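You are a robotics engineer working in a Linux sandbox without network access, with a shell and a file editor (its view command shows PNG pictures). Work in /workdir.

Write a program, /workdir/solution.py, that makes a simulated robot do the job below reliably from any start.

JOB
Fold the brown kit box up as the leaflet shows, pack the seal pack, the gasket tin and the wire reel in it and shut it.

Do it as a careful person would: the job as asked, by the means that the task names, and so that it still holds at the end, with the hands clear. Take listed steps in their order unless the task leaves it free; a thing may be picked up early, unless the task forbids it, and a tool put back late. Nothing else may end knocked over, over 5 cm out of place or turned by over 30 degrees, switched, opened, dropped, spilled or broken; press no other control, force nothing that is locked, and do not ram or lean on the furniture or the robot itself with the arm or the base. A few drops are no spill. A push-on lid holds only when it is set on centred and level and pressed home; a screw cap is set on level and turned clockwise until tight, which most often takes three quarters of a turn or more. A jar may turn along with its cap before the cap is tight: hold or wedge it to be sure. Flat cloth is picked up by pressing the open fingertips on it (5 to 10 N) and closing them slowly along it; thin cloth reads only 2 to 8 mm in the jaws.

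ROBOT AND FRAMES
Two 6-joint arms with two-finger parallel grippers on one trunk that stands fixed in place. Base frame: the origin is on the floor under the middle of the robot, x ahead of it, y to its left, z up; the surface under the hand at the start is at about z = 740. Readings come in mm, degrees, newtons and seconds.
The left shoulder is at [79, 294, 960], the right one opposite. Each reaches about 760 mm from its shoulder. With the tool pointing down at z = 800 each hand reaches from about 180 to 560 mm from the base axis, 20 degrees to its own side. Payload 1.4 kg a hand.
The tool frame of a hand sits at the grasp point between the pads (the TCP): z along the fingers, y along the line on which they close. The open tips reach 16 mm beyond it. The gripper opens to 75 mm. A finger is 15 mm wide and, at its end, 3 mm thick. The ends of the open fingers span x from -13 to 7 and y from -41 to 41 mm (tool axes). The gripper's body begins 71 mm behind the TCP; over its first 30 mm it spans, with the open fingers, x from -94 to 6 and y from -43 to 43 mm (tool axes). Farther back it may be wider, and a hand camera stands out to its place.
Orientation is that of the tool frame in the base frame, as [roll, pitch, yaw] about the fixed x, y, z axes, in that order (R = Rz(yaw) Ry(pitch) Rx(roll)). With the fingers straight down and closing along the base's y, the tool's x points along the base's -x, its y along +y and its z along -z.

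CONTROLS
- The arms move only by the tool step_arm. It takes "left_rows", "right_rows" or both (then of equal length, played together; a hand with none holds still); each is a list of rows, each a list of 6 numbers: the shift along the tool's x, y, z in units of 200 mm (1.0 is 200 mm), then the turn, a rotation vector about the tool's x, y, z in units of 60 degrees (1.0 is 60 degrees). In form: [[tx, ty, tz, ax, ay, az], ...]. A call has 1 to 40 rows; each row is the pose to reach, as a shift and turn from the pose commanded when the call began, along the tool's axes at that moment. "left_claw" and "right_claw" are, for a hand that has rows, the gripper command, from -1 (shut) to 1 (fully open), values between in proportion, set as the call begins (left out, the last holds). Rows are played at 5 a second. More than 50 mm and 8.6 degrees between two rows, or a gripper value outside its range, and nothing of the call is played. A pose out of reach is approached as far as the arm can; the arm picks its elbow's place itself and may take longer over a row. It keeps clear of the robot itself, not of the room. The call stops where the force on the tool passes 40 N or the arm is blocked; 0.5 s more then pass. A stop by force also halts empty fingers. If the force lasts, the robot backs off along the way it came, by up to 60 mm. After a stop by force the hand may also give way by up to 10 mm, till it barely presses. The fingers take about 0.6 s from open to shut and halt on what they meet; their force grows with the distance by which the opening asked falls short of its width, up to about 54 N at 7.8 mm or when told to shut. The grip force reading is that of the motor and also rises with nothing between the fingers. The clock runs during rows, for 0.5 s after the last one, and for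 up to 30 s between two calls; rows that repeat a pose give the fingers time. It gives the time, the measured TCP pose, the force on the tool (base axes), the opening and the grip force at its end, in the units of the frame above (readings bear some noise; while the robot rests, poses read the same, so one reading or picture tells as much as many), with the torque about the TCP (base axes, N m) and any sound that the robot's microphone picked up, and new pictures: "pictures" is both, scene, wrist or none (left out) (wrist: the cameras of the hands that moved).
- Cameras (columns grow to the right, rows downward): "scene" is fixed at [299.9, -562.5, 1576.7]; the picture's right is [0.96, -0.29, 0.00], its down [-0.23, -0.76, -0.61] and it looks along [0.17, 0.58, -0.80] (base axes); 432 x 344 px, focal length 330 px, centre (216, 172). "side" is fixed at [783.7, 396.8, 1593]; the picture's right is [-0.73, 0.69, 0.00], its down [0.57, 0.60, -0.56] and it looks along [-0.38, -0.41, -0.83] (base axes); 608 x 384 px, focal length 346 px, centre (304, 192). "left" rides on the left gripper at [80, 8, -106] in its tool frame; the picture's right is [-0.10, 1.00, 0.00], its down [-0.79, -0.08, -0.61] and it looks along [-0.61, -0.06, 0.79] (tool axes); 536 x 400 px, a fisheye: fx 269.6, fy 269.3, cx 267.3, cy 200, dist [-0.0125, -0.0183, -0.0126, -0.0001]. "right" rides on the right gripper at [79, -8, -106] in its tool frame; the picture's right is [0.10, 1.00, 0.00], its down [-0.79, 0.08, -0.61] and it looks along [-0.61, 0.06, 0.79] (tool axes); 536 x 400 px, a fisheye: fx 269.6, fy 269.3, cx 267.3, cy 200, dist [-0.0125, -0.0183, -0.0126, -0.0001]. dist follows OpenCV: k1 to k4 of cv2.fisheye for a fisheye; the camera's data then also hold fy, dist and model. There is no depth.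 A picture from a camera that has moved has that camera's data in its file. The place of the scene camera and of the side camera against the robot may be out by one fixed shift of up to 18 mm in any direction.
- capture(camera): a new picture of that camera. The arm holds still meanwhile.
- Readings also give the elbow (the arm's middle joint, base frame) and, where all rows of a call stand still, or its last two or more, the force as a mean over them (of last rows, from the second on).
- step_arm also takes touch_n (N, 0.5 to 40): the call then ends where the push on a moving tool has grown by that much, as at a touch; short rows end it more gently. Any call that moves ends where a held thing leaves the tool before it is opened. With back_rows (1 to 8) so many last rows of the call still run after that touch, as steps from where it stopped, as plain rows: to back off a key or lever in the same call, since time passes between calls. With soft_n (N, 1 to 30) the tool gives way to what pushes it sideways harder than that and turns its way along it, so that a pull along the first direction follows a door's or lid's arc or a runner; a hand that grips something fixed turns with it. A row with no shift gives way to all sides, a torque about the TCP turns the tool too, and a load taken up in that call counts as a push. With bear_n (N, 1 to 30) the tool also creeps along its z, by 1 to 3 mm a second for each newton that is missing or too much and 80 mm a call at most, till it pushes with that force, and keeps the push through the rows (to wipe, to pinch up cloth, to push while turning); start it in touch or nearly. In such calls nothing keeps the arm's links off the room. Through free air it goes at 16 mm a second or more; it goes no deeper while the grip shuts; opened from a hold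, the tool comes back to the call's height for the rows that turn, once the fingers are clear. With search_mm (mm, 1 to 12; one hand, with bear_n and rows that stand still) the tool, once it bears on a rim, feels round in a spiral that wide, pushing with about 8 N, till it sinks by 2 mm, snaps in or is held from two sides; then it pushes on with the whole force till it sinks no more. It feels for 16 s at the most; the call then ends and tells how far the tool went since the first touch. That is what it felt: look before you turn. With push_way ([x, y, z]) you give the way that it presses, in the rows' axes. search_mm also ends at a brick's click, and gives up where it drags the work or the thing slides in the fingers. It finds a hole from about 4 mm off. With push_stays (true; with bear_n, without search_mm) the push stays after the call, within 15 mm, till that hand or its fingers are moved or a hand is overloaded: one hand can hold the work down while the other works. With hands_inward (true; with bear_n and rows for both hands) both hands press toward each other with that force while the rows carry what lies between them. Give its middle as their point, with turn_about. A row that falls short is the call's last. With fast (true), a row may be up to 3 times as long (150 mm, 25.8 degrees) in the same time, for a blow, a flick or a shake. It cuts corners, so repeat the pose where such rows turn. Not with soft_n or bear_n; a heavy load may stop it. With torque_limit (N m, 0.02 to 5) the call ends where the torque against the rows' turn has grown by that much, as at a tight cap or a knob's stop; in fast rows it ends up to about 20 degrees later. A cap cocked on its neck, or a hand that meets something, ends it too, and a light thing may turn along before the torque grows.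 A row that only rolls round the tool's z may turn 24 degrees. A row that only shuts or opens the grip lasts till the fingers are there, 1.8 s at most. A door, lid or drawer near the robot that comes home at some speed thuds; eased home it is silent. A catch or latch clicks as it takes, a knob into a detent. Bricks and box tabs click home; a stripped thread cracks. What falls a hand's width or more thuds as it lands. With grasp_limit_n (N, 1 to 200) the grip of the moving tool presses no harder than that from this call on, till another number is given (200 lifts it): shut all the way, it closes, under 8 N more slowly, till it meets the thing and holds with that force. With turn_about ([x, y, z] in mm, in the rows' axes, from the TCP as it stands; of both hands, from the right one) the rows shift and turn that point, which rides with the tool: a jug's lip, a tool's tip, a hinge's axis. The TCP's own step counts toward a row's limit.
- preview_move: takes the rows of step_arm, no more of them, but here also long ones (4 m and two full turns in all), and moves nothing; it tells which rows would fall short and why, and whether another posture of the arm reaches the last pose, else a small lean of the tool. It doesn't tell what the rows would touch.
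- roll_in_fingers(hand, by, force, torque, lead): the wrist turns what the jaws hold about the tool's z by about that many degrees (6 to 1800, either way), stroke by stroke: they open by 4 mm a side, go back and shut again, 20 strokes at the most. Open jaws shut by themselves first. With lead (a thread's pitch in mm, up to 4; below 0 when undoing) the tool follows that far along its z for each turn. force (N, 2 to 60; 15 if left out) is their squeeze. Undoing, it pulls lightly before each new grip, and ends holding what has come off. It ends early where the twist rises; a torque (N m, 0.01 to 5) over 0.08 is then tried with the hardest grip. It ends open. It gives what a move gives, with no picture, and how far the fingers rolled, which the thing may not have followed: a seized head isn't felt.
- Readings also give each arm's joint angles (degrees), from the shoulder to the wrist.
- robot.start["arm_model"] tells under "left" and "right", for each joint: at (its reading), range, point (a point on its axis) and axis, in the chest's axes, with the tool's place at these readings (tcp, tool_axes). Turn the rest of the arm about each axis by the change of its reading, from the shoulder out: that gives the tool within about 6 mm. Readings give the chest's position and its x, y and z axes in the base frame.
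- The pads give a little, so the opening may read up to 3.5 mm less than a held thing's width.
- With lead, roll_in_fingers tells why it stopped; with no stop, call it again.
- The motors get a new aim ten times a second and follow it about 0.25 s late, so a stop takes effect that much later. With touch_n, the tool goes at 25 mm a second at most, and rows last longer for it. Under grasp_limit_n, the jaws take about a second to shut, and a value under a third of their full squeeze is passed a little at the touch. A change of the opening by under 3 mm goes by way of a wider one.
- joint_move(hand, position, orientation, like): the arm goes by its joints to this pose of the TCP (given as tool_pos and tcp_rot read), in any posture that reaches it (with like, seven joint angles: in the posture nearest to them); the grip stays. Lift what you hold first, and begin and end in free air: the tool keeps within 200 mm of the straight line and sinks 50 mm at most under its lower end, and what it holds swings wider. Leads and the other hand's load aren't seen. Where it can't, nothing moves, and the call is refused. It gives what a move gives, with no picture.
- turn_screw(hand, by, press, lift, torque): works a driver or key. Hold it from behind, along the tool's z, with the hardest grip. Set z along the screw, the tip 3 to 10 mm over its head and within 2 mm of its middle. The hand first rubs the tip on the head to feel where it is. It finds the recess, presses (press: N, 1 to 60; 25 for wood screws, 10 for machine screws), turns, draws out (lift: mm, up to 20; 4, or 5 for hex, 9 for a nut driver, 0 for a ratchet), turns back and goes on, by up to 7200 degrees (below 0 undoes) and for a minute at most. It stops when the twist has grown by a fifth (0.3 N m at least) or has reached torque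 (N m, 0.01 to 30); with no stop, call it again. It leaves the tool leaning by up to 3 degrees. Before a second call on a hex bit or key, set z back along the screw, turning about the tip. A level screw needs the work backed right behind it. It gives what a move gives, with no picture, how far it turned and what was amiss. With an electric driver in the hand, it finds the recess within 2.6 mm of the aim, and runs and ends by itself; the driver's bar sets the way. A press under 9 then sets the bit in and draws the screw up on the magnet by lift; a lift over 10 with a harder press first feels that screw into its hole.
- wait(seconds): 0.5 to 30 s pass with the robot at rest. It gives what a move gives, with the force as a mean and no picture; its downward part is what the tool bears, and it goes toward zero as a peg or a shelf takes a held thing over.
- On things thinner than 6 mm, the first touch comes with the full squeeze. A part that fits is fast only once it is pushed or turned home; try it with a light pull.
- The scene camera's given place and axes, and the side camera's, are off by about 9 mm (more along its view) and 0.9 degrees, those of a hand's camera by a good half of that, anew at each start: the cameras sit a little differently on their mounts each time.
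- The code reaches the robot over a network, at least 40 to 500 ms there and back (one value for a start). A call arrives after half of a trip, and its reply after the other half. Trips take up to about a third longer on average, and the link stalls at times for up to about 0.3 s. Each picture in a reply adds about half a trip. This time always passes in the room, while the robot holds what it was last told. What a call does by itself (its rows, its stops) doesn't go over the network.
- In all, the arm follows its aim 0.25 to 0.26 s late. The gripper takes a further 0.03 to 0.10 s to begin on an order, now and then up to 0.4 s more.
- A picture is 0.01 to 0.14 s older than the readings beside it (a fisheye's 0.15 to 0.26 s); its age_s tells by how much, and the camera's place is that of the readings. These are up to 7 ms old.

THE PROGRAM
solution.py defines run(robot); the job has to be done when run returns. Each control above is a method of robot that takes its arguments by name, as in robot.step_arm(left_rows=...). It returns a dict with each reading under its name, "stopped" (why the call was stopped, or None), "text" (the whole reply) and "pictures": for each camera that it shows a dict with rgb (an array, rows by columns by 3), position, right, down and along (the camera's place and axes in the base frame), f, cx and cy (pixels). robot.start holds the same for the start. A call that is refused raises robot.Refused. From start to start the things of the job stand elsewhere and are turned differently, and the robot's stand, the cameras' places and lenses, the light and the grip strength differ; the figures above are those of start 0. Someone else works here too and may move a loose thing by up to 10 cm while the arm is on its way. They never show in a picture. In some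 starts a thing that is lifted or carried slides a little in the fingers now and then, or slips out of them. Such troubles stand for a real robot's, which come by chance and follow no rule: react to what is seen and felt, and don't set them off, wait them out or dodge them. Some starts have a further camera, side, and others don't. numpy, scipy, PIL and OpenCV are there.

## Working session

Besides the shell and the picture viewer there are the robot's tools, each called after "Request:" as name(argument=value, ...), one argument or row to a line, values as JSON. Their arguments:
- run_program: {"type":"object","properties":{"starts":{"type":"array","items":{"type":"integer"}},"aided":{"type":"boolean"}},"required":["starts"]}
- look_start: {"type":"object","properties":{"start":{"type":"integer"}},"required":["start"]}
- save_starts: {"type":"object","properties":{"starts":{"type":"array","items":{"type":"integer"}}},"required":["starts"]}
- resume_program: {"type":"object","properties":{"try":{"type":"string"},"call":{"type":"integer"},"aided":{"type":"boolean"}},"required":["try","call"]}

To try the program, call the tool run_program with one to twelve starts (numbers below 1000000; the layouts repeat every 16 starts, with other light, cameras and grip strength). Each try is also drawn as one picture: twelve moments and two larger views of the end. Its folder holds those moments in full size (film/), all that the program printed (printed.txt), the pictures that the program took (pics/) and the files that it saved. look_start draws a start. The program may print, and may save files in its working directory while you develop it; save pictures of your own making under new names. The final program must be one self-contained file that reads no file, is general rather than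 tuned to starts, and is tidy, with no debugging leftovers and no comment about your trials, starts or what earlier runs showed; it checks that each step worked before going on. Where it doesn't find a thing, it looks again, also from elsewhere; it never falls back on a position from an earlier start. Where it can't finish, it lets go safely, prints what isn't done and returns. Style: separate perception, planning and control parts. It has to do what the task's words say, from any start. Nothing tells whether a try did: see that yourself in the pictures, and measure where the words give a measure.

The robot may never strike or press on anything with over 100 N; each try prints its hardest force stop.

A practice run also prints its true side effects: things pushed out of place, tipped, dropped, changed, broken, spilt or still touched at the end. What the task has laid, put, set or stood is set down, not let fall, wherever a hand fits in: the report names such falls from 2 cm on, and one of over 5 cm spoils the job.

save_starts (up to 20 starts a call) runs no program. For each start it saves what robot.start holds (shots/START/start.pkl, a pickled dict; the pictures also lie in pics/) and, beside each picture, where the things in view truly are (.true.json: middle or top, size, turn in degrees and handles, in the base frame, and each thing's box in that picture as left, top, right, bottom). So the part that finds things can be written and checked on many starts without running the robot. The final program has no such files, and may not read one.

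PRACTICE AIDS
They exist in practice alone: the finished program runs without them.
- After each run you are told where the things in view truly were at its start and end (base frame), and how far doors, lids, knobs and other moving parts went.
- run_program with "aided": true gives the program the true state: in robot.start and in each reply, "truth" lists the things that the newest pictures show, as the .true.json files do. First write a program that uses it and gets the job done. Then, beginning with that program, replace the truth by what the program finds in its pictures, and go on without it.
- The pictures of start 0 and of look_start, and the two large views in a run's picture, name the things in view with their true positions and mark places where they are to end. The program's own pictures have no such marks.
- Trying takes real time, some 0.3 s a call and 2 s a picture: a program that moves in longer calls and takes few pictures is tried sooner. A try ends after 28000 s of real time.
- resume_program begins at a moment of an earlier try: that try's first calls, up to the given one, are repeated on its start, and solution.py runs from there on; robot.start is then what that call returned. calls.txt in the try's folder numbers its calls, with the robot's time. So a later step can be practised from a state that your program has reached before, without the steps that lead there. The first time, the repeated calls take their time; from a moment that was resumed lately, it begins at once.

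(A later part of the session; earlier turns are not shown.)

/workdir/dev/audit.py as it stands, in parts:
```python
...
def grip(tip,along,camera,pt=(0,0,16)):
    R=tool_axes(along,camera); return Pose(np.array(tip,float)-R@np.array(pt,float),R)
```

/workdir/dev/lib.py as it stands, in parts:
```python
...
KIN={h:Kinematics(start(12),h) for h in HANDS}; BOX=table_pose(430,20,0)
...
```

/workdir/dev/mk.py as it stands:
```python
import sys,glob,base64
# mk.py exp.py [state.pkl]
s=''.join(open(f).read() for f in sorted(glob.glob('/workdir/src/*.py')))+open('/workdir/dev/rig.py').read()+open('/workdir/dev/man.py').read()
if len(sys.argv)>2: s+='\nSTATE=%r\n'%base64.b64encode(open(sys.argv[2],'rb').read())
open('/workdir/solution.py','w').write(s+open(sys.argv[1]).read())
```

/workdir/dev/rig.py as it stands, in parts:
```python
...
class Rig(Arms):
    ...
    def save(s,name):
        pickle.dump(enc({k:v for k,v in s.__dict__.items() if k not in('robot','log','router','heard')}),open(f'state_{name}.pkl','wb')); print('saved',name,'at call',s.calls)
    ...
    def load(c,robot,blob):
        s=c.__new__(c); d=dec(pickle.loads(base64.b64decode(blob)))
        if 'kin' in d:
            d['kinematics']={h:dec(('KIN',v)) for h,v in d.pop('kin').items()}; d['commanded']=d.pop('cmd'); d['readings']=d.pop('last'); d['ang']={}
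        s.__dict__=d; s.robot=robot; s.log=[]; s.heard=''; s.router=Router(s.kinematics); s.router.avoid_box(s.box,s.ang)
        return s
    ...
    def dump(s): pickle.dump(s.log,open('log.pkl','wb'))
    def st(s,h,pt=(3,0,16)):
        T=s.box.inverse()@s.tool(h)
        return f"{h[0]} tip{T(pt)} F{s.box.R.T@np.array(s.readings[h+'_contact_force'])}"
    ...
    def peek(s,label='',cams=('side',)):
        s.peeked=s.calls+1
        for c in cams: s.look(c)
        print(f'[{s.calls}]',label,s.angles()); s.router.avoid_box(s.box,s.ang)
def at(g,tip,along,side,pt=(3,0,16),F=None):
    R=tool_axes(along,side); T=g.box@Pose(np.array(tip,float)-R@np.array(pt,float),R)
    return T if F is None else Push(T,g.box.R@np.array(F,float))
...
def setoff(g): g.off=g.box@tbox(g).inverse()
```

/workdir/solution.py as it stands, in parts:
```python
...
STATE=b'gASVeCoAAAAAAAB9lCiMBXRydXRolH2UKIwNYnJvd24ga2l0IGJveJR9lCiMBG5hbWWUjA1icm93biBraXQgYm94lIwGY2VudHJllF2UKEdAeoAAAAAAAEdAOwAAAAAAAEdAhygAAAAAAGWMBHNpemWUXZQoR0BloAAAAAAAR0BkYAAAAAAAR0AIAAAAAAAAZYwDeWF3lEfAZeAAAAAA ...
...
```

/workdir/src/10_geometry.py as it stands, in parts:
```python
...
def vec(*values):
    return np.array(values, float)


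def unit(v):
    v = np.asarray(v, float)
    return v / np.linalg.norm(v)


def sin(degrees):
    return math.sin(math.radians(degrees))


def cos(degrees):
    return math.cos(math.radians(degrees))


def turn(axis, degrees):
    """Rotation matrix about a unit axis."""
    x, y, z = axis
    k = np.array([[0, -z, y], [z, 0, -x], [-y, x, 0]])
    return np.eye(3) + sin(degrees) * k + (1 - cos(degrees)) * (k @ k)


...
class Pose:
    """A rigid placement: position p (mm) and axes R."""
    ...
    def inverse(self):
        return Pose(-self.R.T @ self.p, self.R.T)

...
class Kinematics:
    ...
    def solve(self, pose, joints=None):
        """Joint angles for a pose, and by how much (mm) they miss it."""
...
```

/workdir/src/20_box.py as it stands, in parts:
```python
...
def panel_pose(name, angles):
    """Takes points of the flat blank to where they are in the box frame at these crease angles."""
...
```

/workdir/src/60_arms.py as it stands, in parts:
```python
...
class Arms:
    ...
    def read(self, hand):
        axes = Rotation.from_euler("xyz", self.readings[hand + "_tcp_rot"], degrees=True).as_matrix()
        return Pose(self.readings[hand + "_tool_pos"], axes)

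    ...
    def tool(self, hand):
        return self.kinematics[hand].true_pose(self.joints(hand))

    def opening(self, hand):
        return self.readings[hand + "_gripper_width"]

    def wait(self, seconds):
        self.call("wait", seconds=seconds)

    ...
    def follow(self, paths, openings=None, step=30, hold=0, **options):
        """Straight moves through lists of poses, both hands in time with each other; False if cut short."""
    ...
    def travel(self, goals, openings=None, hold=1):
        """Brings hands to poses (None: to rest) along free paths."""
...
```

```bash
cd /workdir && cat src/30_camera.py src/35_flat.py dev/audit.py dev/lib.py dev/mont.py; sed -n '/def calibration/,$p' old/rig1.py
```

```text
# ---------------------------------------------------------------- perception

class Camera:
    """A picture with its lens and its place."""

    def __init__(self, picture, pose=None):
        self.rgb = picture["rgb"].astype(np.float32)
        axes = np.column_stack([picture["right"], picture["down"], picture["along"]])
        self.pose = pose or Pose(picture["position"], Rotation.from_matrix(axes).as_matrix())
        self.focal = vec(picture["f"], picture.get("fy", picture["f"]))
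        self.centre = vec(picture["cx"], picture["cy"])
        self.fisheye = picture["dist"] if picture.get("model") == "fisheye" else None

    def _stretch(self, angle):
        k, a2 = self.fisheye, angle * angle
        return 1 + a2 * (k[0] + a2 * (k[1] + a2 * (k[2] + a2 * k[3])))

    def project(self, points, pose=None):
        pose = pose or self.pose
        local = (points - pose.p) @ pose.R
        if self.fisheye is None:
            return local[..., :2] / np.maximum(local[..., 2:], 1e-3) * self.focal + self.centre
        radius = np.hypot(local[..., 0], local[..., 1]) + 1e-9
        angle = np.minimum(np.arctan2(radius, local[..., 2]), 1.35)
        return local[..., :2] * (angle * self._stretch(angle) / radius)[..., None] * self.focal + self.centre

    def local_rays(self, pixels):
        m = (np.asarray(pixels, float) - self.centre) / self.focal
        radius = np.linalg.norm(m, axis=-1) + 1e-9
        angle = np.arctan(radius)
        if self.fisheye is not None:
            for _ in range(12):
                angle = np.minimum(radius / self._stretch(angle), 1.4)
        return np.concatenate([m * (np.sin(angle) / radius)[..., None], np.cos(angle)[..., None]], -1)

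    def on_level(self, pixels, z):
        rays = self.local_rays(pixels) @ self.pose.R.T
        return self.pose.p + rays * ((z - self.pose.p[2]) / rays[..., 2])[..., None]

    def sees(self, pixels, margin=6):
        rows, columns = self.rgb.shape[:2]
        inside = ((pixels > margin) & (pixels < (columns - margin, rows - margin))).all(-1)
        if self.fisheye is not None:
            inside &= np.linalg.norm(pixels - self.centre, axis=-1) < 260 - margin
        return inside


def sample(image, pixels):
    """Interpolated values of an image at an array of pixel positions."""
    flat = pixels.reshape(-1, 2).astype(np.float32)
    grid = np.vstack([flat, np.zeros((-len(flat) % 1024, 2), np.float32)]).reshape(-1, 1024, 2)
    values = cv2.remap(image, grid[..., 0], grid[..., 1], cv2.INTER_LINEAR)
    return values.reshape((-1,) + image.shape[2:])[:len(flat)].reshape(pixels.shape[:-1] + image.shape[2:])


FINGERTIPS = np.array([[5.5, -39, 16], [5.5, 39, 16]])


def find_fingertip(brightness, near):
    """Pixel of the point of a dark finger that reaches up the picture, or None."""
    x0, y0 = int(near[0]) - 32, int(near[1]) - 30
    window = cv2.resize(brightness[y0:y0 + 72, x0:x0 + 64], None, fx=4, fy=4, interpolation=cv2.INTER_CUBIC)
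    dark = np.percentile(window[-40:], 10)
    labels = cv2.connectedComponents((window < dark + 35).astype(np.uint8))[1]
    if not labels[-1].any():
        return None
    ys, xs = np.nonzero(labels == np.bincount(labels[-1][labels[-1] > 0]).argmax())
    top = ys.min()
    column = xs[ys == top][0]
    if top < 12 or top > 240 or column < 10:
        return None
    behind = np.median(window[max(0, top - 24):top - 6, column - 10:column + 10])
    labels = cv2.connectedComponents((window[top - 10:top + 30] < (dark + behind) / 2).astype(np.uint8))[1]
    label = labels[-1, int(xs[ys == top + 29].mean())]
    ys, xs = np.nonzero(labels == label)
    if label == 0 or behind < dark + 50 or np.ptp(xs) > 70:
        return None
    return vec(x0 + (xs[ys < ys.min() + 8].mean() + 0.5) / 4 - 0.5, y0 + (top - 10 + ys.min()) / 4 - 0.5)


def locate_tool(cameras, mount):
    """The tool's pose in the frame of its camera, from the open fingertips in its pictures."""
    camera, tips = cameras[0], []
    for near in camera.project(FINGERTIPS, mount):
        found = [find_fingertip(c.rgb.max(-1), near) for c in cameras]
        found = [pixel for pixel in found if pixel is not None]
        if not found:
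            return None
        tips.append(np.median(found, 0))

    def misfit(d):
        return np.r_[(camera.project(FINGERTIPS, mount @ small_pose(d)) - tips).ravel() / 0.3, d[:3] / 6, d[3:] / 0.5]

    return (mount @ small_pose(least_squares(misfit, np.zeros(6)).x)).inverse()


HALF=[(0,-323.5),(64,-323.5),(77,-283.5),None,(82,-275.8),(121.7,-260.7),(121.7,-183.5),(112.5,-164.7),(103.5,-151.9),(94.7,-143.6),(84,-138.2),
      None,(89,-135.5),(123,-135.5),(133.3,-114),(133.3,-78),None,(135.5,-78),(135.5,78),None,(133.5,78),(133.5,117.5),(123,137.3),(89,137.3),None,(83.5,137),(80.5,184.5),(65,184.5),None,(64,187.3),(30,187.3),None,(29,184.5),(0,184.5)]
def outline(step=6):
    P=[];N=[]
    for a,b in zip(HALF[:-1],HALF[1:]):
        if a is None or b is None: continue
        a=np.array(a,float); b=np.array(b,float); L=np.linalg.norm(b-a)
        d=(b-a)/L; n=np.array([d[1],-d[0]])
        for t in np.linspace(3,L-3,max(2,int(L/step))):
            for m in (1,-1): P.append((a+d*t)*[m,1]); N.append(n*[m,1])
    return np.c_[np.array(P),np.full(len(P),3.)],np.c_[np.array(N),np.zeros(len(P))]
def flat_edges(cam,pose,reach):
    P,N=outline()
    im=cam.rgb; ch=im[...,0]-im[...,2]; lum=im.mean(-1)
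    uv=cam.project(P,pose); T=np.cross(N,Z); t=cam.project(P+T,pose)-uv; t/=np.linalg.norm(t,axis=1)[:,None]+1e-9
    n=np.c_[t[:,1],-t[:,0]]; n*=np.sign(((cam.project(P+N,pose)-uv)*n).sum(1))[:,None]
    s=np.arange(-reach-4,reach+4.01,.5); pts=uv[:,None]+s[None,:,None]*n[:,None]
    prof=sum(sample(ch,pts+k*t[:,None]) for k in (-1.5,0,1.5))/3; L=sample(lum,pts)
    g=-gaussian_filter1d(prof,2,axis=1,order=1); g[:,:8]=0; g[:,-9:]=0
    i=g.argmax(1).clip(8,len(s)-10); r=np.arange(len(P)); a,b,c=g[r,i-1],g[r,i],g[r,i+1]
    off=s[i]+.5*np.clip(.5*(a-c)/(a-2*b+c-1e-6),-1,1)
    ok=(b>3)&(L[r,i+8]>.7*L[r,i-8])&(prof[r,i-8]-prof[r,i+8]>20)&cam.sees(uv)
    return P[ok],(uv+off[:,None]*n)[ok],n[ok]
def fit_flat(cam,pose):
    for reach in (30,20,12,8,4,3,3):
        P,e,n=flat_edges(cam,pose,reach)
        if len(P)<30: return None
        f=lambda d: np.r_[((cam.project(P,pose@small_pose(d))-e)*n).sum(1),d[:3]/10,d[3:]/3]
        r=least_squares(f,np.zeros(6),loss='cauchy',f_scale=reach/4); pose=pose@small_pose(r.x)
    good=np.abs(r.fun[:-6])<1.2
    if good.sum()<50 or good.mean()<.75: return None
    return pose,P[good],e[good],n[good]
def calibrate(kins,views,blank):
    """views: (hand, posture, cam). blank: x,y,yaw"""
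    data=[]
    for h,post,cam in views:
        f=fit_flat(cam,table_pose(*blank).inverse()@kins[h].camera_pose(post))
        if f is None: print('bad view',h); continue
        pose,P,e,n=f
        g=lambda d: ((cam.project(P,pose@small_pose(d))-e)*n).sum(1)
        J=np.array([(g(d*.01)-g(d*0))/.01 for d in np.eye(6)]).T
        cov=np.linalg.inv(J.T@J/1.2**2+np.eye(6)*1e-3)
        A=np.zeros((6,6)); A[:3,:3]=np.eye(3)*.4; A[3:,3:]=np.eye(3)*.08
        data.append((h,post,pose,np.linalg.cholesky(np.linalg.inv(cov+A@A)).T))
    n=len(Kinematics.SPREAD)
    def f(y):
        B=table_pose(*(blank+y[-3:]*[20,20,5])).inverse(); E={h:y[i*n:i*n+n]*Kinematics.SPREAD for i,h in enumerate(HANDS)}; out=[y]
        for h,post,pose,W in data:
            d=pose.inverse()@B@kins[h].camera_pose(post,E[h]); out.append(W@np.r_[d.p,to_rotvec(d.R)])
        return np.concatenate(out)
    r=least_squares(f,np.zeros(2*n+3),loss='soft_l1',f_scale=2,max_nfev=15)
    for i,h in enumerate(HANDS): kins[h].errors=r.x[i*n:i*n+n]*Kinematics.SPREAD
    print('calib',len(data),'rms',np.sqrt(np.mean(r.fun[2*n+3:]**2)).round(2))
    return blank+r.x[-3:]*[20,20,5]

from scipy.spatial import cKDTree
def _hull(a,b,za,zb,n=7):
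    # a,b: (x0,x1,y0,y1) at za, zb
    P=[]
    for t in np.linspace(0,1,n):
        x0,x1,y0,y1=np.array(a)*(1-t)+np.array(b)*t; z=za*(1-t)+zb*t
        for x in np.linspace(x0,x1,max(2,int((x1-x0)/9)+1)):
            for y in np.linspace(y0,y1,max(2,int(abs(y1-y0)/9)+1)): P.append((x,y,z))
    return np.array(P)
def _cyl(p,q,r):
    a=unit(q-p); e=unit(np.cross(a,[.3,.5,.8])); f=np.cross(a,e)
    return np.array([p+(q-p)*t+r*(cos(k)*e+sin(k)*f) for t in np.linspace(0,1,int(np.linalg.norm(q-p)/14)+2) for k in range(0,360,30)]+[p,q])
def hand_parts(w):
    D={}
    for sg,n in((1,'f+'),(-1,'f-')):
        D[n]=_hull((-1,6,sg*w/2,sg*(w/2+3)),(-62,6,sg*w/2,sg*(w/2+20)),16,-55,15)
    D['plate']=np.vstack([_hull((-94,6,sg*(w/2-5),sg*(w/2+24)),(-94,6,sg*(w/2-5),sg*(w/2+24)),-56,-72,2) for sg in(1,-1)])
    D['body']=np.vstack([_hull((-94,6,-43,43),(-94,6,-43,43),-71,-101,3),_cyl(vec(-44,0,-101),vec(-44,0,-195),30)])
    D['cam']=np.vstack([_hull((66,98,-20,20),(66,98,-20,20),-100,-134,3),_cyl(vec(-15,0,-125),vec(70,0,-120),7)])
    return D
def arm_parts(kin,T,w,q=None):
    q,miss=kin.solve(T,q); _,pts,ax=kin.chain(q); D={k:T(v) for k,v in hand_parts(w).items()}
    c=T((-44,0,-166)); a=ax[4]*np.sign(ax[4]@(pts[4]-c))
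    D['j5']=_cyl(c+a*30,c+a*92,33); D['j4']=_cyl(pts[3]-ax[3]*35,pts[3]+ax[3]*35,38); D['fore']=_cyl(pts[2],pts[3],36)
    return D,q,miss
def panel_dist(P,name,angles):
    L=panel_pose(name,angles).inverse()(P); o=PANELS[name].outline[:,:2]; e=np.roll(o,-1,0)-o
    d=L[:,None,:2]-o; t=np.clip((d*e).sum(-1)/(e*e).sum(-1),0,1); dd=np.linalg.norm(d-t[...,None]*e,axis=-1).min(1)
    y=d[...,1]; y2=np.roll(y,-1,1); cr=((y>0)!=(y2>0))&((d[...,0]-y/np.where(e[:,1]==0,1e-9,e[:,1])*e[:,0])<0); dd[cr.sum(1)%2==1]=0
    return np.hypot(dd,L[:,2]-1.5)-1.5
def audit(kin,box,state,angles={},skip=()):
    """state: {hand:(true pose,width)} -> list of (clearance, what)"""
    out=[];A={}
    for h,(T,w) in state.items():
        D,q,miss=arm_parts(kin[h],T,w); A[h]=D; lim=kin[h].limits; m=np.minimum(q-lim[:,0],lim[:,1]-q)
        out.append((-miss if miss>1 else m.min()*2,f'{h[0]}:J{m.argmin()+1}'))
        for n,P in D.items():
            if n[:2] not in('f+','f-'): out.append((P[:,2].min()-740,f'{h[0]}:{n}/table'))
            d=np.maximum(np.maximum(P[:,0]-200,np.abs(P[:,1])-412),np.abs(P[:,2]-863)-30); out.append((d.min(),f'{h[0]}:{n}/slab'))
            if n in('plate','body','cam','j5') or (h+n) not in skip and h not in skip and n[0]=='f' and n!='fore':
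                B=box.inverse()(P)
                for pn in PANELS:
                    if panel_pose(pn,angles)(PANELS[pn].outline)[:,2].max()>4 and (h+n+pn) not in skip: out.append((panel_dist(B,pn,angles).min(),f'{h[0]}:{n}/{pn}'))
    if len(A)==2:
        for n,P in A['left'].items():
            t=cKDTree(P)
            for n2,Q in A['right'].items(): out.append((t.query(Q)[0].min(),f'l:{n}/r:{n2}'))
    return sorted(out)
def worst(res,n=4):
    best={}
    for r in res:
        for d,k in r: best[k]=min(best.get(k,1e9),d)
    return ' '.join(f'{k}={d:.0f}' for k,d in sorted(best.items(),key=lambda kv:kv[1])[:n])
def grip(tip,along,camera,pt=(0,0,16)):
    R=tool_axes(along,camera); return Pose(np.array(tip,float)-R@np.array(pt,float),R)
import glob
for f in sorted(glob.glob('/workdir/src/*.py'))+['/workdir/dev/rig.py','/workdir/dev/audit.py']: exec(compile(open(f).read(),f,'exec'))
def start(i): return pickle.load(open(f'/workdir/shots/{i}/start.pkl','rb'))
KIN={h:Kinematics(start(12),h) for h in HANDS}; BOX=table_pose(430,20,0)
def chk(label,states,n=4,skip=(),box=None):
    B=box or BOX
    print(label,worst([audit(KIN,B,{h:(B@T,w) for h,(T,w) in st.items()},ang,skip) for st,ang in states],n))
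def chk2(label,states,n=4,skip=()):
    print(label,worst([audit(KIN,BOX@B,{h:(BOX@T,w) for h,(T,w) in st.items()},ang,skip) for st,ang,B in states],n))
import sys
from PIL import Image
# usage: mont.py out cols scale files... (file may have :x0,y0,x1,y1)
out,cols,sc=sys.argv[1],int(sys.argv[2]),float(sys.argv[3]); ims=[]
for f in sys.argv[4:]:
    f,*c=f.split(':'); im=Image.open(f).convert('RGB')
    if c: im=im.crop(tuple(map(int,c[0].split(','))))
    ims.append(im.resize((int(im.width*sc),int(im.height*sc)),Image.LANCZOS))
W=max(i.width for i in ims); H=max(i.height for i in ims)
M=Image.new('RGB',(W*cols,H*((len(ims)+cols-1)//cols)))
for i,im in enumerate(ims): M.paste(im,((i%cols)*W,(i//cols)*H))
M.save(out)
def calibration(g):
    b=g.truth['brown kit box']; blank=vec(b['centre'][0],b['centre'][1],(b['yaw'])%360-180); B=table_pose(*blank); views=[]
    for k,(u,v,z,lu,lv,yaw) in enumerate([(-60,130,200,.2,.1,0),(-40,90,130,.1,.6,-50),(20,90,110,.4,.5,-10),(-90,90,110,.1,.2,30),(-80,70,90,-.1,.9,-70),(-50,110,160,.1,.1,-70)]):
        tg={}
        for h,sg in (('left',1),('right',-1)):
            tg[h]=Pose(B((u,sg*v-(0 if sg>0 else 60),z)),tool_axes(B.R@vec(lu,-sg*lv,-1),B.R@turn(Z,sg*yaw)@-X))
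        g.go(tg,hold=2,speed=48,spin=8.5)
        for h in HANDS: views.append((h,g.kin[h].posture(g.read(h),g.joints(h)),g.cap(h)))
    blank=calibrate(g.kin,views,blank); g.box=table_pose(*blank); print(blank)
    for h in HANDS:
        k=g.kin[h]; k.tool_in_camera=locate_tool([v[2] for v in views if v[0]==h],k.mount); print(h,k.tool_in_camera.inverse().p-k.mount.p,k.errors[18:21],k.errors[:6],k.errors[12:18])
def at(g,tip,along,side,pt=(0,0,16),F=None):
    R=tool_axes(along,side); T=g.box@Pose(np.array(tip,float)-R@np.array(pt,float),R)
    if F is not None: T.force=g.box.R@np.array(F,float)
    return T
def retruth(g):
    """aided: follow the box by the change of its true place"""
    b=g.truth['brown kit box']; now=table_pose(b['centre'][0],b['centre'][1],b['yaw']%360-180)
    g.box=g.off@now
def setoff(g):
    b=g.truth['brown kit box']; g.off=g.box@table_pose(b['centre'][0],b['centre'][1],b['yaw']%360-180).inverse()
def pause(g,s): g.calls+=1; g.note(g.robot.wait(seconds=s))
def tru(g,n): return g.truth['brown kit box '+n]['now']
```

View /workdir/start0/pics/000_side.png

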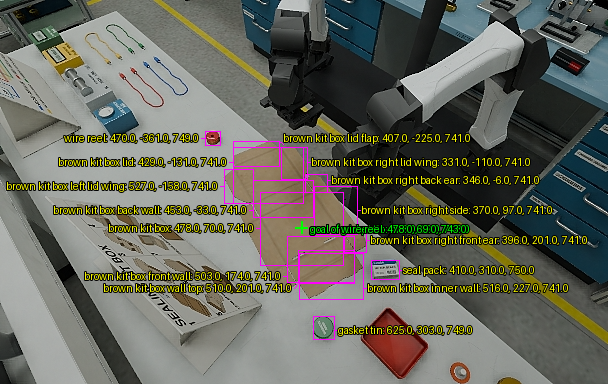

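View /workdir/start0/pics/000_scene.png

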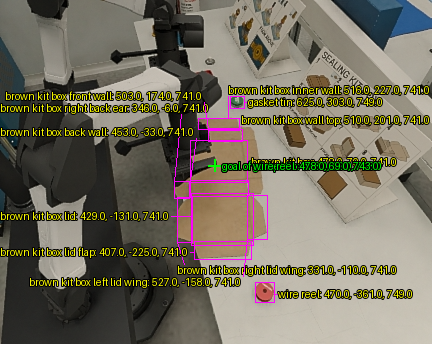

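```bash
cd /workdir && ls runs/014_start12 runs/019_start12; cat runs/014_start12/printed.txt | head -40
python3 - <<'E'
exec(open('dev/lib.py').read())
k=KIN['right']; print(k.limits.T)
for lid in (20,30,45,60):
  for cam in ((-1,0,0),(1,0,0)):
    out=[]
    for s,ang in ((1,0),(1,50),(-1,50)):
        P=panel_pose('flap',{'lid':lid}); T=P@grip((0,-300,1.5),(0,1,0),cam)
        R=turn(Y,s*ang); c=vec(s*86.5,0,1.5); B=Pose(c-R@c,R)
        q,miss=k.solve(BOX@B@T); out.append((round(miss),q.round()))
    print(lid,cam,out)
E
```

```text
runs/014_start12:
calls.txt
film
film.png
flog.pkl
log.pkl
pics
printed.txt
solution.py
state_a.pkl
state_b.pkl

runs/019_start12:
calls.txt
film
film.png
flog.pkl
log.pkl
pics
printed.txt
solution.py
r tip[  -0.3 -322.9   -0.1] lag[  7.6 -32.8   2.5] F[-0.4 -7.7  3.1] w74.9
r tip[  -0.3 -322.4    9.8] lag[  2.4 -35.1  -9. ] F[ 0.5 -7.5 -1.1] w74.9 [24]  BW=1 LID=1 box[424.0, 27.0, 741.0] -175.0 t0
r tip[  -0.4 -320.2   30.3] lag[  2.7 -35.   -8.2] F[-0.  -6.3  0.2] w74.9 [26]  BW=3 LID=5 box[424.0, 27.0, 741.0] -175.0 t0
r tip[  -0.8 -315.2   56.2] lag[  2.8 -34.9  -5.2] F[-1.1 -6.5  1.4] w74.9 [28]  BW=6 LID=9 FL=1 box[424.0, 27.0, 741.0] -175.0 t0
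r tip[  -0.8 -308.    79. ] lag[  3.3 -34.9  -4.6] F[-0.4 -7.3  1.5] w74.9 [30]  BW=8 LID=13 FL=3 box[424.0, 27.0, 741.0] -175.0 t0
r tip[  -1.7 -292.3  108.5] lag[  2.2 -32.4  -2.4] F[-0.9 -5.2  1.5] w74.9 [32]  BW=6 LID=25 FL=4 box[424.0, 27.0, 741.0] -175.0 t0
r tip[  -2.3 -270.   133.9] lag[  1.3 -27.   -1.2] F[-0.3 -4.2  3.1] w74.9 [34]  LID=42 FL=4 box[424.0, 27.0, 741.0] -175.0 t0
saved a at call 34
[36] off LID=10 FL=1 box[424.0, 27.0, 741.0] -175.0 t0
[38] 10s LID=10 FL=1 box[424.0, 27.0, 741.0] -175.0 t0
saved b at call 38
[[-148.  -88.    2.  -88.    2. -118.]
 [ 173.  118.  175.   88.  178.  118.]]
20 (-1, 0, 0) [(0, array([-19.,  71.,  64.,  87.,  27., -45.])), (187, array([-15.,  98.,   2.,  88.,  32., -14.])), (0, array([-27.,  40., 112.,  70.,  17., -95.]))]
20 (1, 0, 0) [(387, array([ -21.,   41.,  105.,   75.,   30., -118.])), (201, array([ -18.,   88.,   27.,   88.,   16., -118.])), (0, array([-33.,  50., 121.,  61.,  21.,  74.]))]
30 (-1, 0, 0) [(0, array([-16.,  56.,  76.,  72.,  33., -29.])), (198, array([-12.,  80.,  28.,  79.,  38.,  -8.])), (0, array([-26.,  17., 134.,  36.,  19., -62.]))]
30 (1, 0, 0) [(330, array([ -17.,   30.,  114.,   62.,   34., -118.])), (180, array([ -15.,   92.,    2.,   88.,   20., -118.])), (0, array([-33.,  30., 143.,  33.,  21.,  99.]))]
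45 (-1, 0, 0) [(0, array([ -8.,  41.,  84.,  62.,  46., -11.])), (167, array([-6., 84., 12., 88., 47.,  2.])), (0, array([-18., -17., 157.,   8.,  33., -22.]))]
45 (1, 0, 0) [(261, array([  -8.,   18.,  117.,   53.,   45., -118.])), (180, array([  -9.,   86.,    2.,   88.,   27., -118.])), (89, array([-27.,  -7., 172.,  -5.,  29., 118.]))]
60 (-1, 0, 0) [(0, array([ 2., 34., 83., 62., 60.,  2.])), (192, array([ 2., 84.,  2., 88., 57.,  4.])), (0, array([  6., -45., 164.,  10.,  65.,   4.]))]
60 (1, 0, 0) [(203, array([   5.,   11.,  114.,   52.,   60., -118.])), (188, array([  -3.,   78.,    8.,   88.,   35., -118.])), (251, array([  7., -83., 175.,  28.,  70., 118.]))]
```

```bash
cd /workdir && sed -n '/^def run/,$p' runs/014_start12/solution.py | cut -c1-220; sed -n '/^def run/,$p' runs/019_start12/solution.py | cut -c1-220; cat runs/019_start12/printed.txt | cut -c1-200
```

```text
def run(robot):
    g=Rig.load(robot,STATE); C=(5.5,0,16); setoff(g)
    L=lambda p,F=None: at(g,p,(.08,-.33,-1),(0,1,0),C,F)
    H=(0,-30,3)
    pt=(5.5,-38,16); tilt=10; F=7
    R=lambda p,F=None: at(g,p,(0.1,sin(tilt),-cos(tilt)),(-1,0,0),pt,F)
    g.go({'left':L((0,-30,30)),'right':[R((0,-335,60)),R((0,-332,20))]},claws={'right':75})
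    g.go({'left':[L(H),L(H,(0,0,-18))],'right':[R((0,-329,0)),R((0,-328,0),(0,0,-3))]},speed=6,hold=1)
    g.go({'right':R((0,-324,0),(0,F,-3)),'left':L(H,(0,-F*.4,-18))},speed=8,hold=1); print(g.st('right',pt))
    def arc(t,F=F,n=1.):
        r=242-t*t/200
        return R((0,-81.5-r*cos(t),r*sin(t)),(0,F*cos(t)+n*sin(t),n*cos(t)-F*sin(t)))
    for t in (3,8,14,20,28,36,45):
        g.go({'right':[arc(t)]},speed=5); print(g.st('right',pt),end=' '); g.peek('',['side'])
        if t>5 and g.truth['brown kit box back wall']['now']<1.5: break
    g.save('a')
    g.go({'right':[R((0,-345,190))]},speed=10); g.peek('off',['side'])
    g.calls+=1; robot.wait(seconds=10); g.peek('10s',['side'])
    g.save('b')
    g.dump()
def run(robot):
    g=Rig.load(robot,STATE); C=(3,0,16); setoff(g)
    L=lambda p,F=None: at(g,p,(.15,-.45,-1),(-1,.3,0),C,F)
    H=(0,-185,3); w=40; pt=(3,-w/2,16)
    g.go({'left':L((0,-185,30)),'right':at(g,(0,-340,60),(0,0,-1),(-1,0,0),pt)},claws={'right':w})
    g.go({'left':[L(H),L(H,(0,0,-18))]},speed=8,hold=1)
    for lean,tilt,F in ((0,10,7),(0,0,7),(0,-6,7),(0,25,7),(-10,5,7),(14,5,7),(0,3,4),(0,3,10)):
        R=lambda v,z,F=None: at(g,(0,v,z),(sin(lean),sin(tilt),-cos(tilt)),(-1,0,0),pt,F)
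        g.go({'right':[R(-335,25),R(-331,10)]})
        g.go({'right':[R(-329,0),R(-328,0,(0,0,-3))]},speed=6,hold=1)
        g.go({'right':R(-324,0,(0,F,-3)),'left':L(H,(0,-F*.3,-18))},speed=8,hold=1)
        tip=lambda: (g.box.inverse()@g.true('right'))(pt)[1:]
        out=[f'{lean} {tilt} {F}: {tip()}']
        for n in (0,2,3.5,5,7,10):
            g.go({'right':R(-324,0,(0,F,n))},speed=3); g.cap('side'); p=tip(); out.append(f"{n}:z{p[1]:.1f}/{tru(g,'lid flap'):.1f}")
            if p[0]>-316: break
        print(*out)
        g.go({'right':[R(-330,15),R(-340,25)],'left':L(H,(0,0,-18))},speed=20); g.cap('side'); retruth(g)
        if tru(g,'lid flap')>4: break
    g.dump()
0 10 7: [-322.2    0.3] 0:z1.1/0.1 2:z2.0/0.8 3.5:z3.7/3.6 5:z6.1/6.2 7:z14.7/0.6
0 0 7: [-322.4    1.7] 0:z2.2/0.6 2:z3.1/0.0
0 -6 7: [-289.1    2.3] 0:z2.4/0.1
0 25 7: [-322.8    1.5] 0:z2.4/0.1 2:z2.6/0.1 3.5:z4.1/1.4 5:z7.7/4.0 7:z19.7/0.0
-10 5 7: [-322.     1.7] 0:z2.2/0.0 2:z2.7/0.2 3.5:z6.4/4.9 5:z6.9/5.4 7:z10.2/10.5 10:z27.6/0.0
14 5 7: [-322.2    0.8] 0:z1.3/0.0 2:z1.8/0.7 3.5:z2.6/1.7 5:z3.8/3.3 7:z6.6/7.1 10:z18.1/0.0
0 3 4: [-323.3   -0.1] 0:z1.8/1.8 2:z2.4/2.5 3.5:z5.6/1.3
0 3 10: [-320.6   -0. ] 0:z0.7/0.3 2:z2.1/1.9 3.5:z3.6/3.5 5:z4.7/5.3 7:z12.5/0.1
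```

```bash
cd /workdir && cat > dev/man.py <<'E'
TIP=(3,0,16)
def tip(g,h,pt=TIP): return (g.box.inverse()@g.tool(h))(pt)
class Hold:
    def __init__(s,g,h,p,along,cam,N=16): s.__dict__.update(locals()); s.p=vec(p[0],p[1],3)
    def pose(s,dz=0,F=None): return at(s.g,s.p+dz*Z,s.along,s.cam,TIP,F)
    def press(s,fu=0,fv=0): return s.pose(0,(fu,fv,-s.N))
    def down(s): return [s.pose(0),s.press()]
    def up(s,dz=30):
        s.p[:2]=tip(s.g,s.h)[:2]; return [s.pose(0),s.pose(dz)]
def lift_lid(g):
    H=Hold(g,'left',(0,-10),(.08,-.33,-1),(0,1,0),18); pt=(3,-38,16); F=7
    R=lambda v,z,F=None,tilt=10: at(g,(0,v,z),(0.1,sin(tilt),-cos(tilt)),(-1,0,0),pt,F)
    g.travel({'left':H.pose(25),'right':R(-332,20)},{'right':75,'left':0})
    g.follow({'left':H.down(),'right':[R(-329,0),R(-328,0,(0,0,-3))]},step=6,hold=1)
    g.follow({'right':[R(-324,0,(0,F,-3))],'left':[H.press(0,-F*.4)]},step=8,hold=1); print(g.st('right',pt))
    def arc(t,f=F,n=1.):
        r=242-t*t/200
        return R(-81.5-r*cos(t),r*sin(t),(0,f*cos(t)+n*sin(t),n*cos(t)-f*sin(t)))
    g.follow({'right':[arc(3)]},step=5); print(g.st('right',pt))
    g.follow({'right':[arc(8),arc(14),arc(20),arc(28),arc(34,5)]},step=8); print(g.st('right',pt),end=' '); g.peek()
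    edge=lambda t,d,f: R(-132-193*cos(t),193*sin(t)-d,(0,f,0),10*(80-t)/30)
    g.follow({'right':[edge(52,8,3),edge(62,18,1.5),edge(72,26,1),edge(80,28,.5)],'left':[H.press()]},step=15); print(g.st('right',pt),end=' '); g.peek()
    return H
def stick(g,s,a,F=0):
    R=turn(Y,s*a); c=vec(s*86.5,0,1.5); p=c+R@(vec(0,-130.5,165)-c); lean=.1+(a/100 if s<0 else -a/500)
    return at(g,p,(lean,0,-1),(-1,0,0),TIP,np.cross(Y,unit(p-c)*[1,0,1])*s*F)
def roll_sides(g,H):
    g.follow({'right':[stick(g,1,0)]},{'right':0},hold=4,grasp_limit_n=12); g.peek('pinch'); print(g.opening('right'))
    for s in (1,-1):
        g.follow({'left':H.up()},step=12)
        H=Hold(g,'left',(s*108,0),(.1,-.3,-1),(0,1,0),18)
        g.travel({'left':H.pose(25)}); g.follow({'left':H.down()},step=8)
        g.follow({'right':[stick(g,s,a,1.5) for a in (8,16,24,32,40,48)]},step=15); g.wait(3); print(g.st('right'),end=' '); g.peek('roll')
        g.follow({'right':[stick(g,s,a) for a in (36,24,12,0)]},step=30); g.peek('back')
    g.follow({'left':H.up()},step=12); g.peek('free')
E
cat > dev/e.py <<'E'
def run(robot):
    g=Rig.load(robot,STATE); setoff(g)
    H=lift_lid(g)
    if g.ang['lid']>50: roll_sides(g,H)
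    g.save('a')
    g.dump()
E
python3 dev/mk.py dev/e.py runs/004_start12/state_cal.pkl
```

```text
(no output)
```

Request:
resume_program(
  try="004_start12",
  call=19,
  aided=true,
)

```text
start 12: the program ran to its end; ended at 100 s after 28 calls; force stops 0; side effects: none; picture: runs/022_start12/film.png
truly, at the start (base frame, mm): brown kit box middle [424.0, 27.0, 741.0], turned -175.0 degrees; seal pack middle [353.0, 302.0, 750.0], turned 137.0 degrees; brown kit box inside top [425.0, 25.0, 743.0], turned -175.0 degrees; gasket tin middle [560.0, 323.0, 749.0], turned 17.0 degrees; wire reel middle [328.0, -395.0, 749.0], turned -145.0 degrees; brown kit box right back ear middle [322.0, -88.0, 741.0], turned to 0.0 degrees (shut 90.0, open 0.0); brown kit box right side middle [314.0, 18.0, 741.0], turned to 0.0 degrees (shut 90.0, open 0.0); diaphragm middle [370.0, 575.0, 751.0], turned -90.0 degrees; brown kit box right lid wing middle [341.0, -191.0, 741.0], turned to 0.0 degrees (shut 90.0, open 0.0); scrap tray middle [430.0, 435.0, 752.0], turned -90.0 degrees; brown kit box back wall middle [433.0, -79.0, 741.0], turned to -0.0 degrees (shut 90.0, open 0.0); ring nut middle [325.0, 670.0, 748.0], turned -90.0 degrees; brown kit box right front ear middle [305.0, 125.0, 741.0], turned to -0.0 degrees (shut 90.0, open 0.0); brown kit box lid middle [441.0, -180.0, 741.0], turned to 0.0 degrees (shut 90.0, open 0.0); brown kit box front wall middle [416.0, 133.0, 741.0], turned to -0.0 degrees (shut 90.0, open 0.0); torn diaphragm middle [500.0, 575.0, 751.0], turned -90.0 degrees
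truly, at the end (base frame, mm): brown kit box middle [424.0, 29.0, 742.0], turned -175.0 degrees; seal pack middle [353.0, 302.0, 750.0], turned 137.0 degrees; brown kit box inside top [424.0, 27.0, 743.0], turned -175.0 degrees; gasket tin middle [560.0, 323.0, 749.0], turned 17.0 degrees; wire reel middle [328.0, -395.0, 749.0], turned -145.0 degrees; brown kit box right side middle [313.0, 20.0, 741.0], turned to -0.0 degrees (shut 90.0, open 0.0); brown kit box right front ear middle [305.0, 127.0, 742.0], turned to 0.1 degrees (shut 90.0, open 0.0); brown kit box right back ear middle [322.0, -86.0, 742.0], turned to 0.1 degrees (shut 90.0, open 0.0); brown kit box lid middle [440.0, -165.0, 784.0], turned to 34.0 degrees (shut 90.0, open 0.0); brown kit box front wall middle [415.0, 135.0, 742.0], turned to 0.1 degrees (shut 90.0, open 0.0); brown kit box back wall middle [433.0, -77.0, 741.0], turned to -0.0 degrees (shut 90.0, open 0.0); brown kit box lid flap middle [447.0, -244.0, 838.0], turned to -0.0 degrees (shut 90.0, open 0.0); brown kit box wall top middle [413.0, 162.0, 742.0], turned to 0.0 degrees (shut 90.0, open 0.0); brown kit box left lid wing middle [541.0, -159.0, 786.0], turned to -0.0 degrees (shut 90.0, open 0.0); brown kit box right lid wing middle [340.0, -176.0, 786.0], turned to -0.0 degrees (shut 90.0, open 0.0); brown kit box inner wall middle [411.0, 190.0, 742.0], turned to 0.0 degrees (shut 90.0, open 0.0)
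truly, parts that move: brown kit box right back ear turns from 90 (shut) to 0 (open) degrees: 0 at the start, 0 to 0.1 on the way, 0.1 at the end; brown kit box right side turns from 90 (shut) to 0 (open) degrees: 0 at the start, 0 to 0.1 on the way, -0 at the end; brown kit box right lid wing turns from 90 (shut) to 0 (open) degrees: 0 at the start, 0 to 0 on the way, -0 at the end; brown kit box back wall turns from 90 (shut) to 0 (open) degrees: -0 at the start, -0.4 to 6.7 on the way, -0 at the end; brown kit box right front ear turns from 90 (shut) to 0 (open) degrees: -0 at the start, -0 to 0.1 on the way, 0.1 at the end; brown kit box lid turns from 90 (shut) to 0 (open) degrees: 0 at the start, 0 to 80.6 on the way, 34 at the end; brown kit box front wall turns from 90 (shut) to 0 (open) degrees: -0 at the start, -0 to 0.1 on the way, 0.1 at the end; brown kit box wall top turns from 90 (shut) to 0 (open) degrees: -0 at the start, -0 to -0 on the way, 0 at the end
r tip[  -0.2 -322.7    0.4] F[-0.3 -7.9  0.7]
r tip[  -0.2 -322.3    9.7] F[ 0.2 -7.6  0.1]
r tip[  -1.9 -278.   130.5] F[ 1.3 -3.9  1.7] [25]  BW=7 LID=32 FL=4 box424,27,5
r tip[  -4.1 -187.6  184.1] F[-3.  -3.5  6.6] [27]  LID=72 box424,27,5
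[29] pinch LID=74 FL=5 box424,27,5
53.6
r tip[ 110.7 -144.1  140.7] F[-0.3  0.1 -0.8] [35] roll LID=34 box424,29,5
[37] back  box424,29,5
r tip[-157.1 -134.   169.8] F[ 1.  -0.4  0.7] [43] roll  box424,29,5
[45] back  box424,29,5
[47] free  box424,29,5
saved a at call 47
```

```bash
cd /workdir && cut -c1-200 runs/022_start12/calls.txt | sed -n 19,40p; ls runs/022_start12/pics | head -30
```

```text
19 28.8 s step_arm
20 33.0 s step_arm
21 38.0 s step_arm
22 40.0 s step_arm
23 41.7 s step_arm
24 45.7 s step_arm
25 45.9 s capture
26 48.7 s step_arm
27 48.9 s capture
28 50.9 s step_arm
29 51.1 s capture
30 54.0 s step_arm
31 57.3 s step_arm
32 61.4 s step_arm
33 65.3 s step_arm
34 69.0 s wait
35 69.2 s capture
36 71.5 s step_arm
37 71.8 s capture
38 75.1 s step_arm
39 83.5 s step_arm
40 86.8 s step_arm
033_side.json
033_side.png
035_side.json
035_side.png
038_side.json
038_side.png
046_side.json
046_side.png
049_side.json
049_side.png
057_side.json
057_side.png
060_side.json
060_side.png
062_side.json
062_side.png
```

View /workdir/runs/022_start12/film.png

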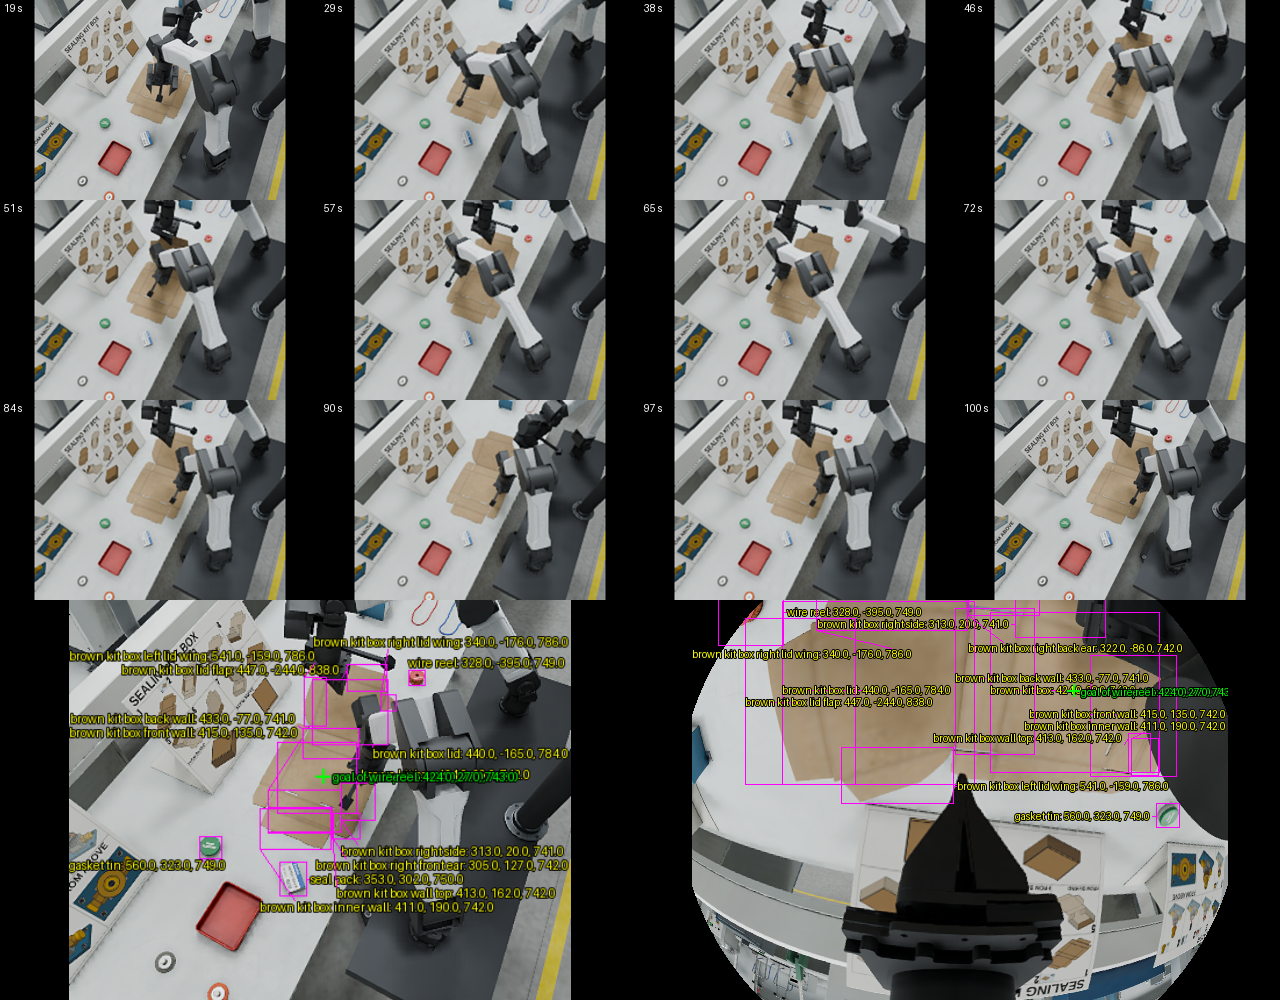

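```bash
cd /workdir && python3 - <<'E'
s=open('dev/man.py').read()
a=s.index("    g.follow({'right':[arc(8)"); b=s.index("def stick")
s=s[:a]+'''    g.follow({'right':[arc(8),arc(14),arc(20),arc(28),arc(36,5),arc(44,4)]},step=10); print(g.st('right',pt),end=' '); g.peek()
    g.follow({'right':[arc(30,3,0),R(-335,70),R(-335,10)],'left':[H.press()]},step=25); g.peek('off')
    edge=lambda t,f,n=0: R(-132-193*cos(t),193*sin(t)-28,(0,f,n),min(10,10*(80-t)/30))
    g.follow({'right':[edge(11,5),edge(20,5,1),edge(30,4,1),edge(45,2.5),edge(62,1.5),edge(80,.7)]},step=15); print(g.st('right',pt),end=' '); g.peek()
    return H
'''+s[b:]
s=s.replace("g.peek('pinch'); print(g.opening('right'))","g.peek('pinch'); print(g.opening('right'),g.st('right'))\n    if g.opening('right')>8: return")
open('dev/man.py','w').write(s)
E
python3 dev/mk.py dev/e.py runs/004_start12/state_cal.pkl
```

```text
(no output)
```

Request:
resume_program(
  try="004_start12",
  call=19,
  aided=true,
)

```text
start 12: the program ran to its end; ended at 57 s after 12 calls; force stops 0; side effects: kit box is still touched; kit box flap is still touched; picture: runs/023_start12/film.png
truly, at the start (base frame, mm): brown kit box middle [424.0, 27.0, 741.0], turned -175.0 degrees; seal pack middle [353.0, 302.0, 750.0], turned 137.0 degrees; brown kit box inside top [425.0, 25.0, 743.0], turned -175.0 degrees; gasket tin middle [560.0, 323.0, 749.0], turned 17.0 degrees; wire reel middle [328.0, -395.0, 749.0], turned -145.0 degrees; brown kit box right back ear middle [322.0, -88.0, 741.0], turned to 0.0 degrees (shut 90.0, open 0.0); brown kit box right side middle [314.0, 18.0, 741.0], turned to 0.0 degrees (shut 90.0, open 0.0); diaphragm middle [370.0, 575.0, 751.0], turned -90.0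 degrees; brown kit box right lid wing middle [341.0, -191.0, 741.0], turned to 0.0 degrees (shut 90.0, open 0.0); scrap tray middle [430.0, 435.0, 752.0], turned -90.0 degrees; brown kit box back wall middle [433.0, -79.0, 741.0], turned to -0.0 degrees (shut 90.0, open 0.0); ring nut middle [325.0, 670.0, 748.0], turned -90.0 degrees; brown kit box right front ear middle [305.0, 125.0, 741.0], turned to -0.0 degrees (shut 90.0, open 0.0); brown kit box lid middle [441.0, -180.0, 741.0], turned to 0.0 degrees (shut 90.0, open 0.0); brown kit box front wall middle [416.0, 133.0, 741.0], turned to -0.0 degrees (shut 90.0, open 0.0); torn diaphragm middle [500.0, 575.0, 751.0], turned -90.0 degrees
truly, at the end (base frame, mm): brown kit box middle [424.0, 27.0, 741.0], turned -175.0 degrees; seal pack middle [353.0, 302.0, 750.0], turned 137.0 degrees; brown kit box inside top [425.0, 26.0, 743.0], turned -175.0 degrees; gasket tin middle [560.0, 323.0, 749.0], turned 17.0 degrees; wire reel middle [328.0, -395.0, 749.0], turned -145.0 degrees; brown kit box lid flap middle [437.0, -126.0, 923.0], turned to 2.2 degrees (shut 90.0, open 0.0); brown kit box lid middle [436.0, -113.0, 827.0], turned to 70.5 degrees (shut 90.0, open 0.0); brown kit box back wall middle [433.0, -78.0, 746.0], turned to 11.4 degrees (shut 90.0, open 0.0); brown kit box left side middle [535.0, 36.0, 742.0], turned to 0.1 degrees (shut 90.0, open 0.0); brown kit box right side middle [314.0, 18.0, 742.0], turned to 0.1 degrees (shut 90.0, open 0.0); brown kit box front wall middle [416.0, 133.0, 742.0], turned to 0.0 degrees (shut 90.0, open 0.0); brown kit box left lid wing middle [536.0, -105.0, 830.0], turned to -0.0 degrees (shut 90.0, open 0.0); brown kit box right lid wing middle [335.0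, -122.0, 830.0], turned to -0.0 degrees (shut 90.0, open 0.0); brown kit box wall top middle [413.0, 161.0, 742.0], turned to -0.0 degrees (shut 90.0, open 0.0); brown kit box left back ear middle [544.0, -69.0, 742.0], turned to 0.1 degrees (shut 90.0, open 0.0); brown kit box right back ear middle [322.0, -87.0, 742.0], turned to 0.1 degrees (shut 90.0, open 0.0)
truly, parts that move: brown kit box right back ear turns from 90 (shut) to 0 (open) degrees: 0 at the start, 0 to 0.1 on the way, 0.1 at the end; brown kit box right side turns from 90 (shut) to 0 (open) degrees: 0 at the start, 0 to 0.1 on the way, 0.1 at the end; brown kit box right lid wing turns from 90 (shut) to 0 (open) degrees: 0 at the start, 0 to 0 on the way, -0 at the end; brown kit box back wall turns from 90 (shut) to 0 (open) degrees: -0 at the start, -0 to 13 on the way, 11.4 at the end; brown kit box right front ear turns from 90 (shut) to 0 (open) degrees: -0 at the start, -0 to -0 on the way, -0 at the end; brown kit box lid turns from 90 (shut) to 0 (open) degrees: 0 at the start, 0 to 70.5 on the way, 70.5 at the end; brown kit box front wall turns from 90 (shut) to 0 (open) degrees: -0 at the start, -0 to -0 on the way, 0 at the end; brown kit box wall top turns from 90 (shut) to 0 (open) degrees: -0 at the start, -0 to -0 on the way, -0 at the end
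r tip[  -0.  -323.     0.2] F[-0.9 -7.6  2.9]
r tip[   0.1 -322.4   10. ] F[ 0.7 -7.9 -1.1]
r tip[  -2.3 -247.3  159. ] F[ 2.5 -2.3  2.5] [25]  BW=5 LID=47 FL=4 box424,27,5
[27] off LID=9 box424,27,5
r tip[  -2.  -170.3  162. ] F[ 0.6 -1.3  2. ] [29]  BW=13 LID=65 FL=2 box424,27,5
[31] pinch BW=11 LID=70 box424,27,5
51.3 r tip[  -2.4 -133.5  163.7] F[ 0.4 -0.1  0.2]
saved a at call 31
```

```bash
cd /workdir && python3 - <<'E'
s=open('dev/man.py').read()
s=s.replace("H=Hold(g,'left',(0,-10),(.08,-.33,-1),(0,1,0),18)","H=Hold(g,'left',(0,-98),(.1,-.45,-1),(-1,.3,0),18)")
s=s.replace("g.peek('pinch'); print(g.opening('right'),g.st('right'))","print(g.opening('right'),g.readings['right_gripper_force'])\n    for k in range(3): g.wait(1); print(g.opening('right'),g.readings['right_gripper_force'])\n    g.peek('pinch')")
open('dev/man.py','w').write(s)
E
python3 dev/mk.py dev/e.py runs/004_start12/state_cal.pkl
```

```text
(no output)
```

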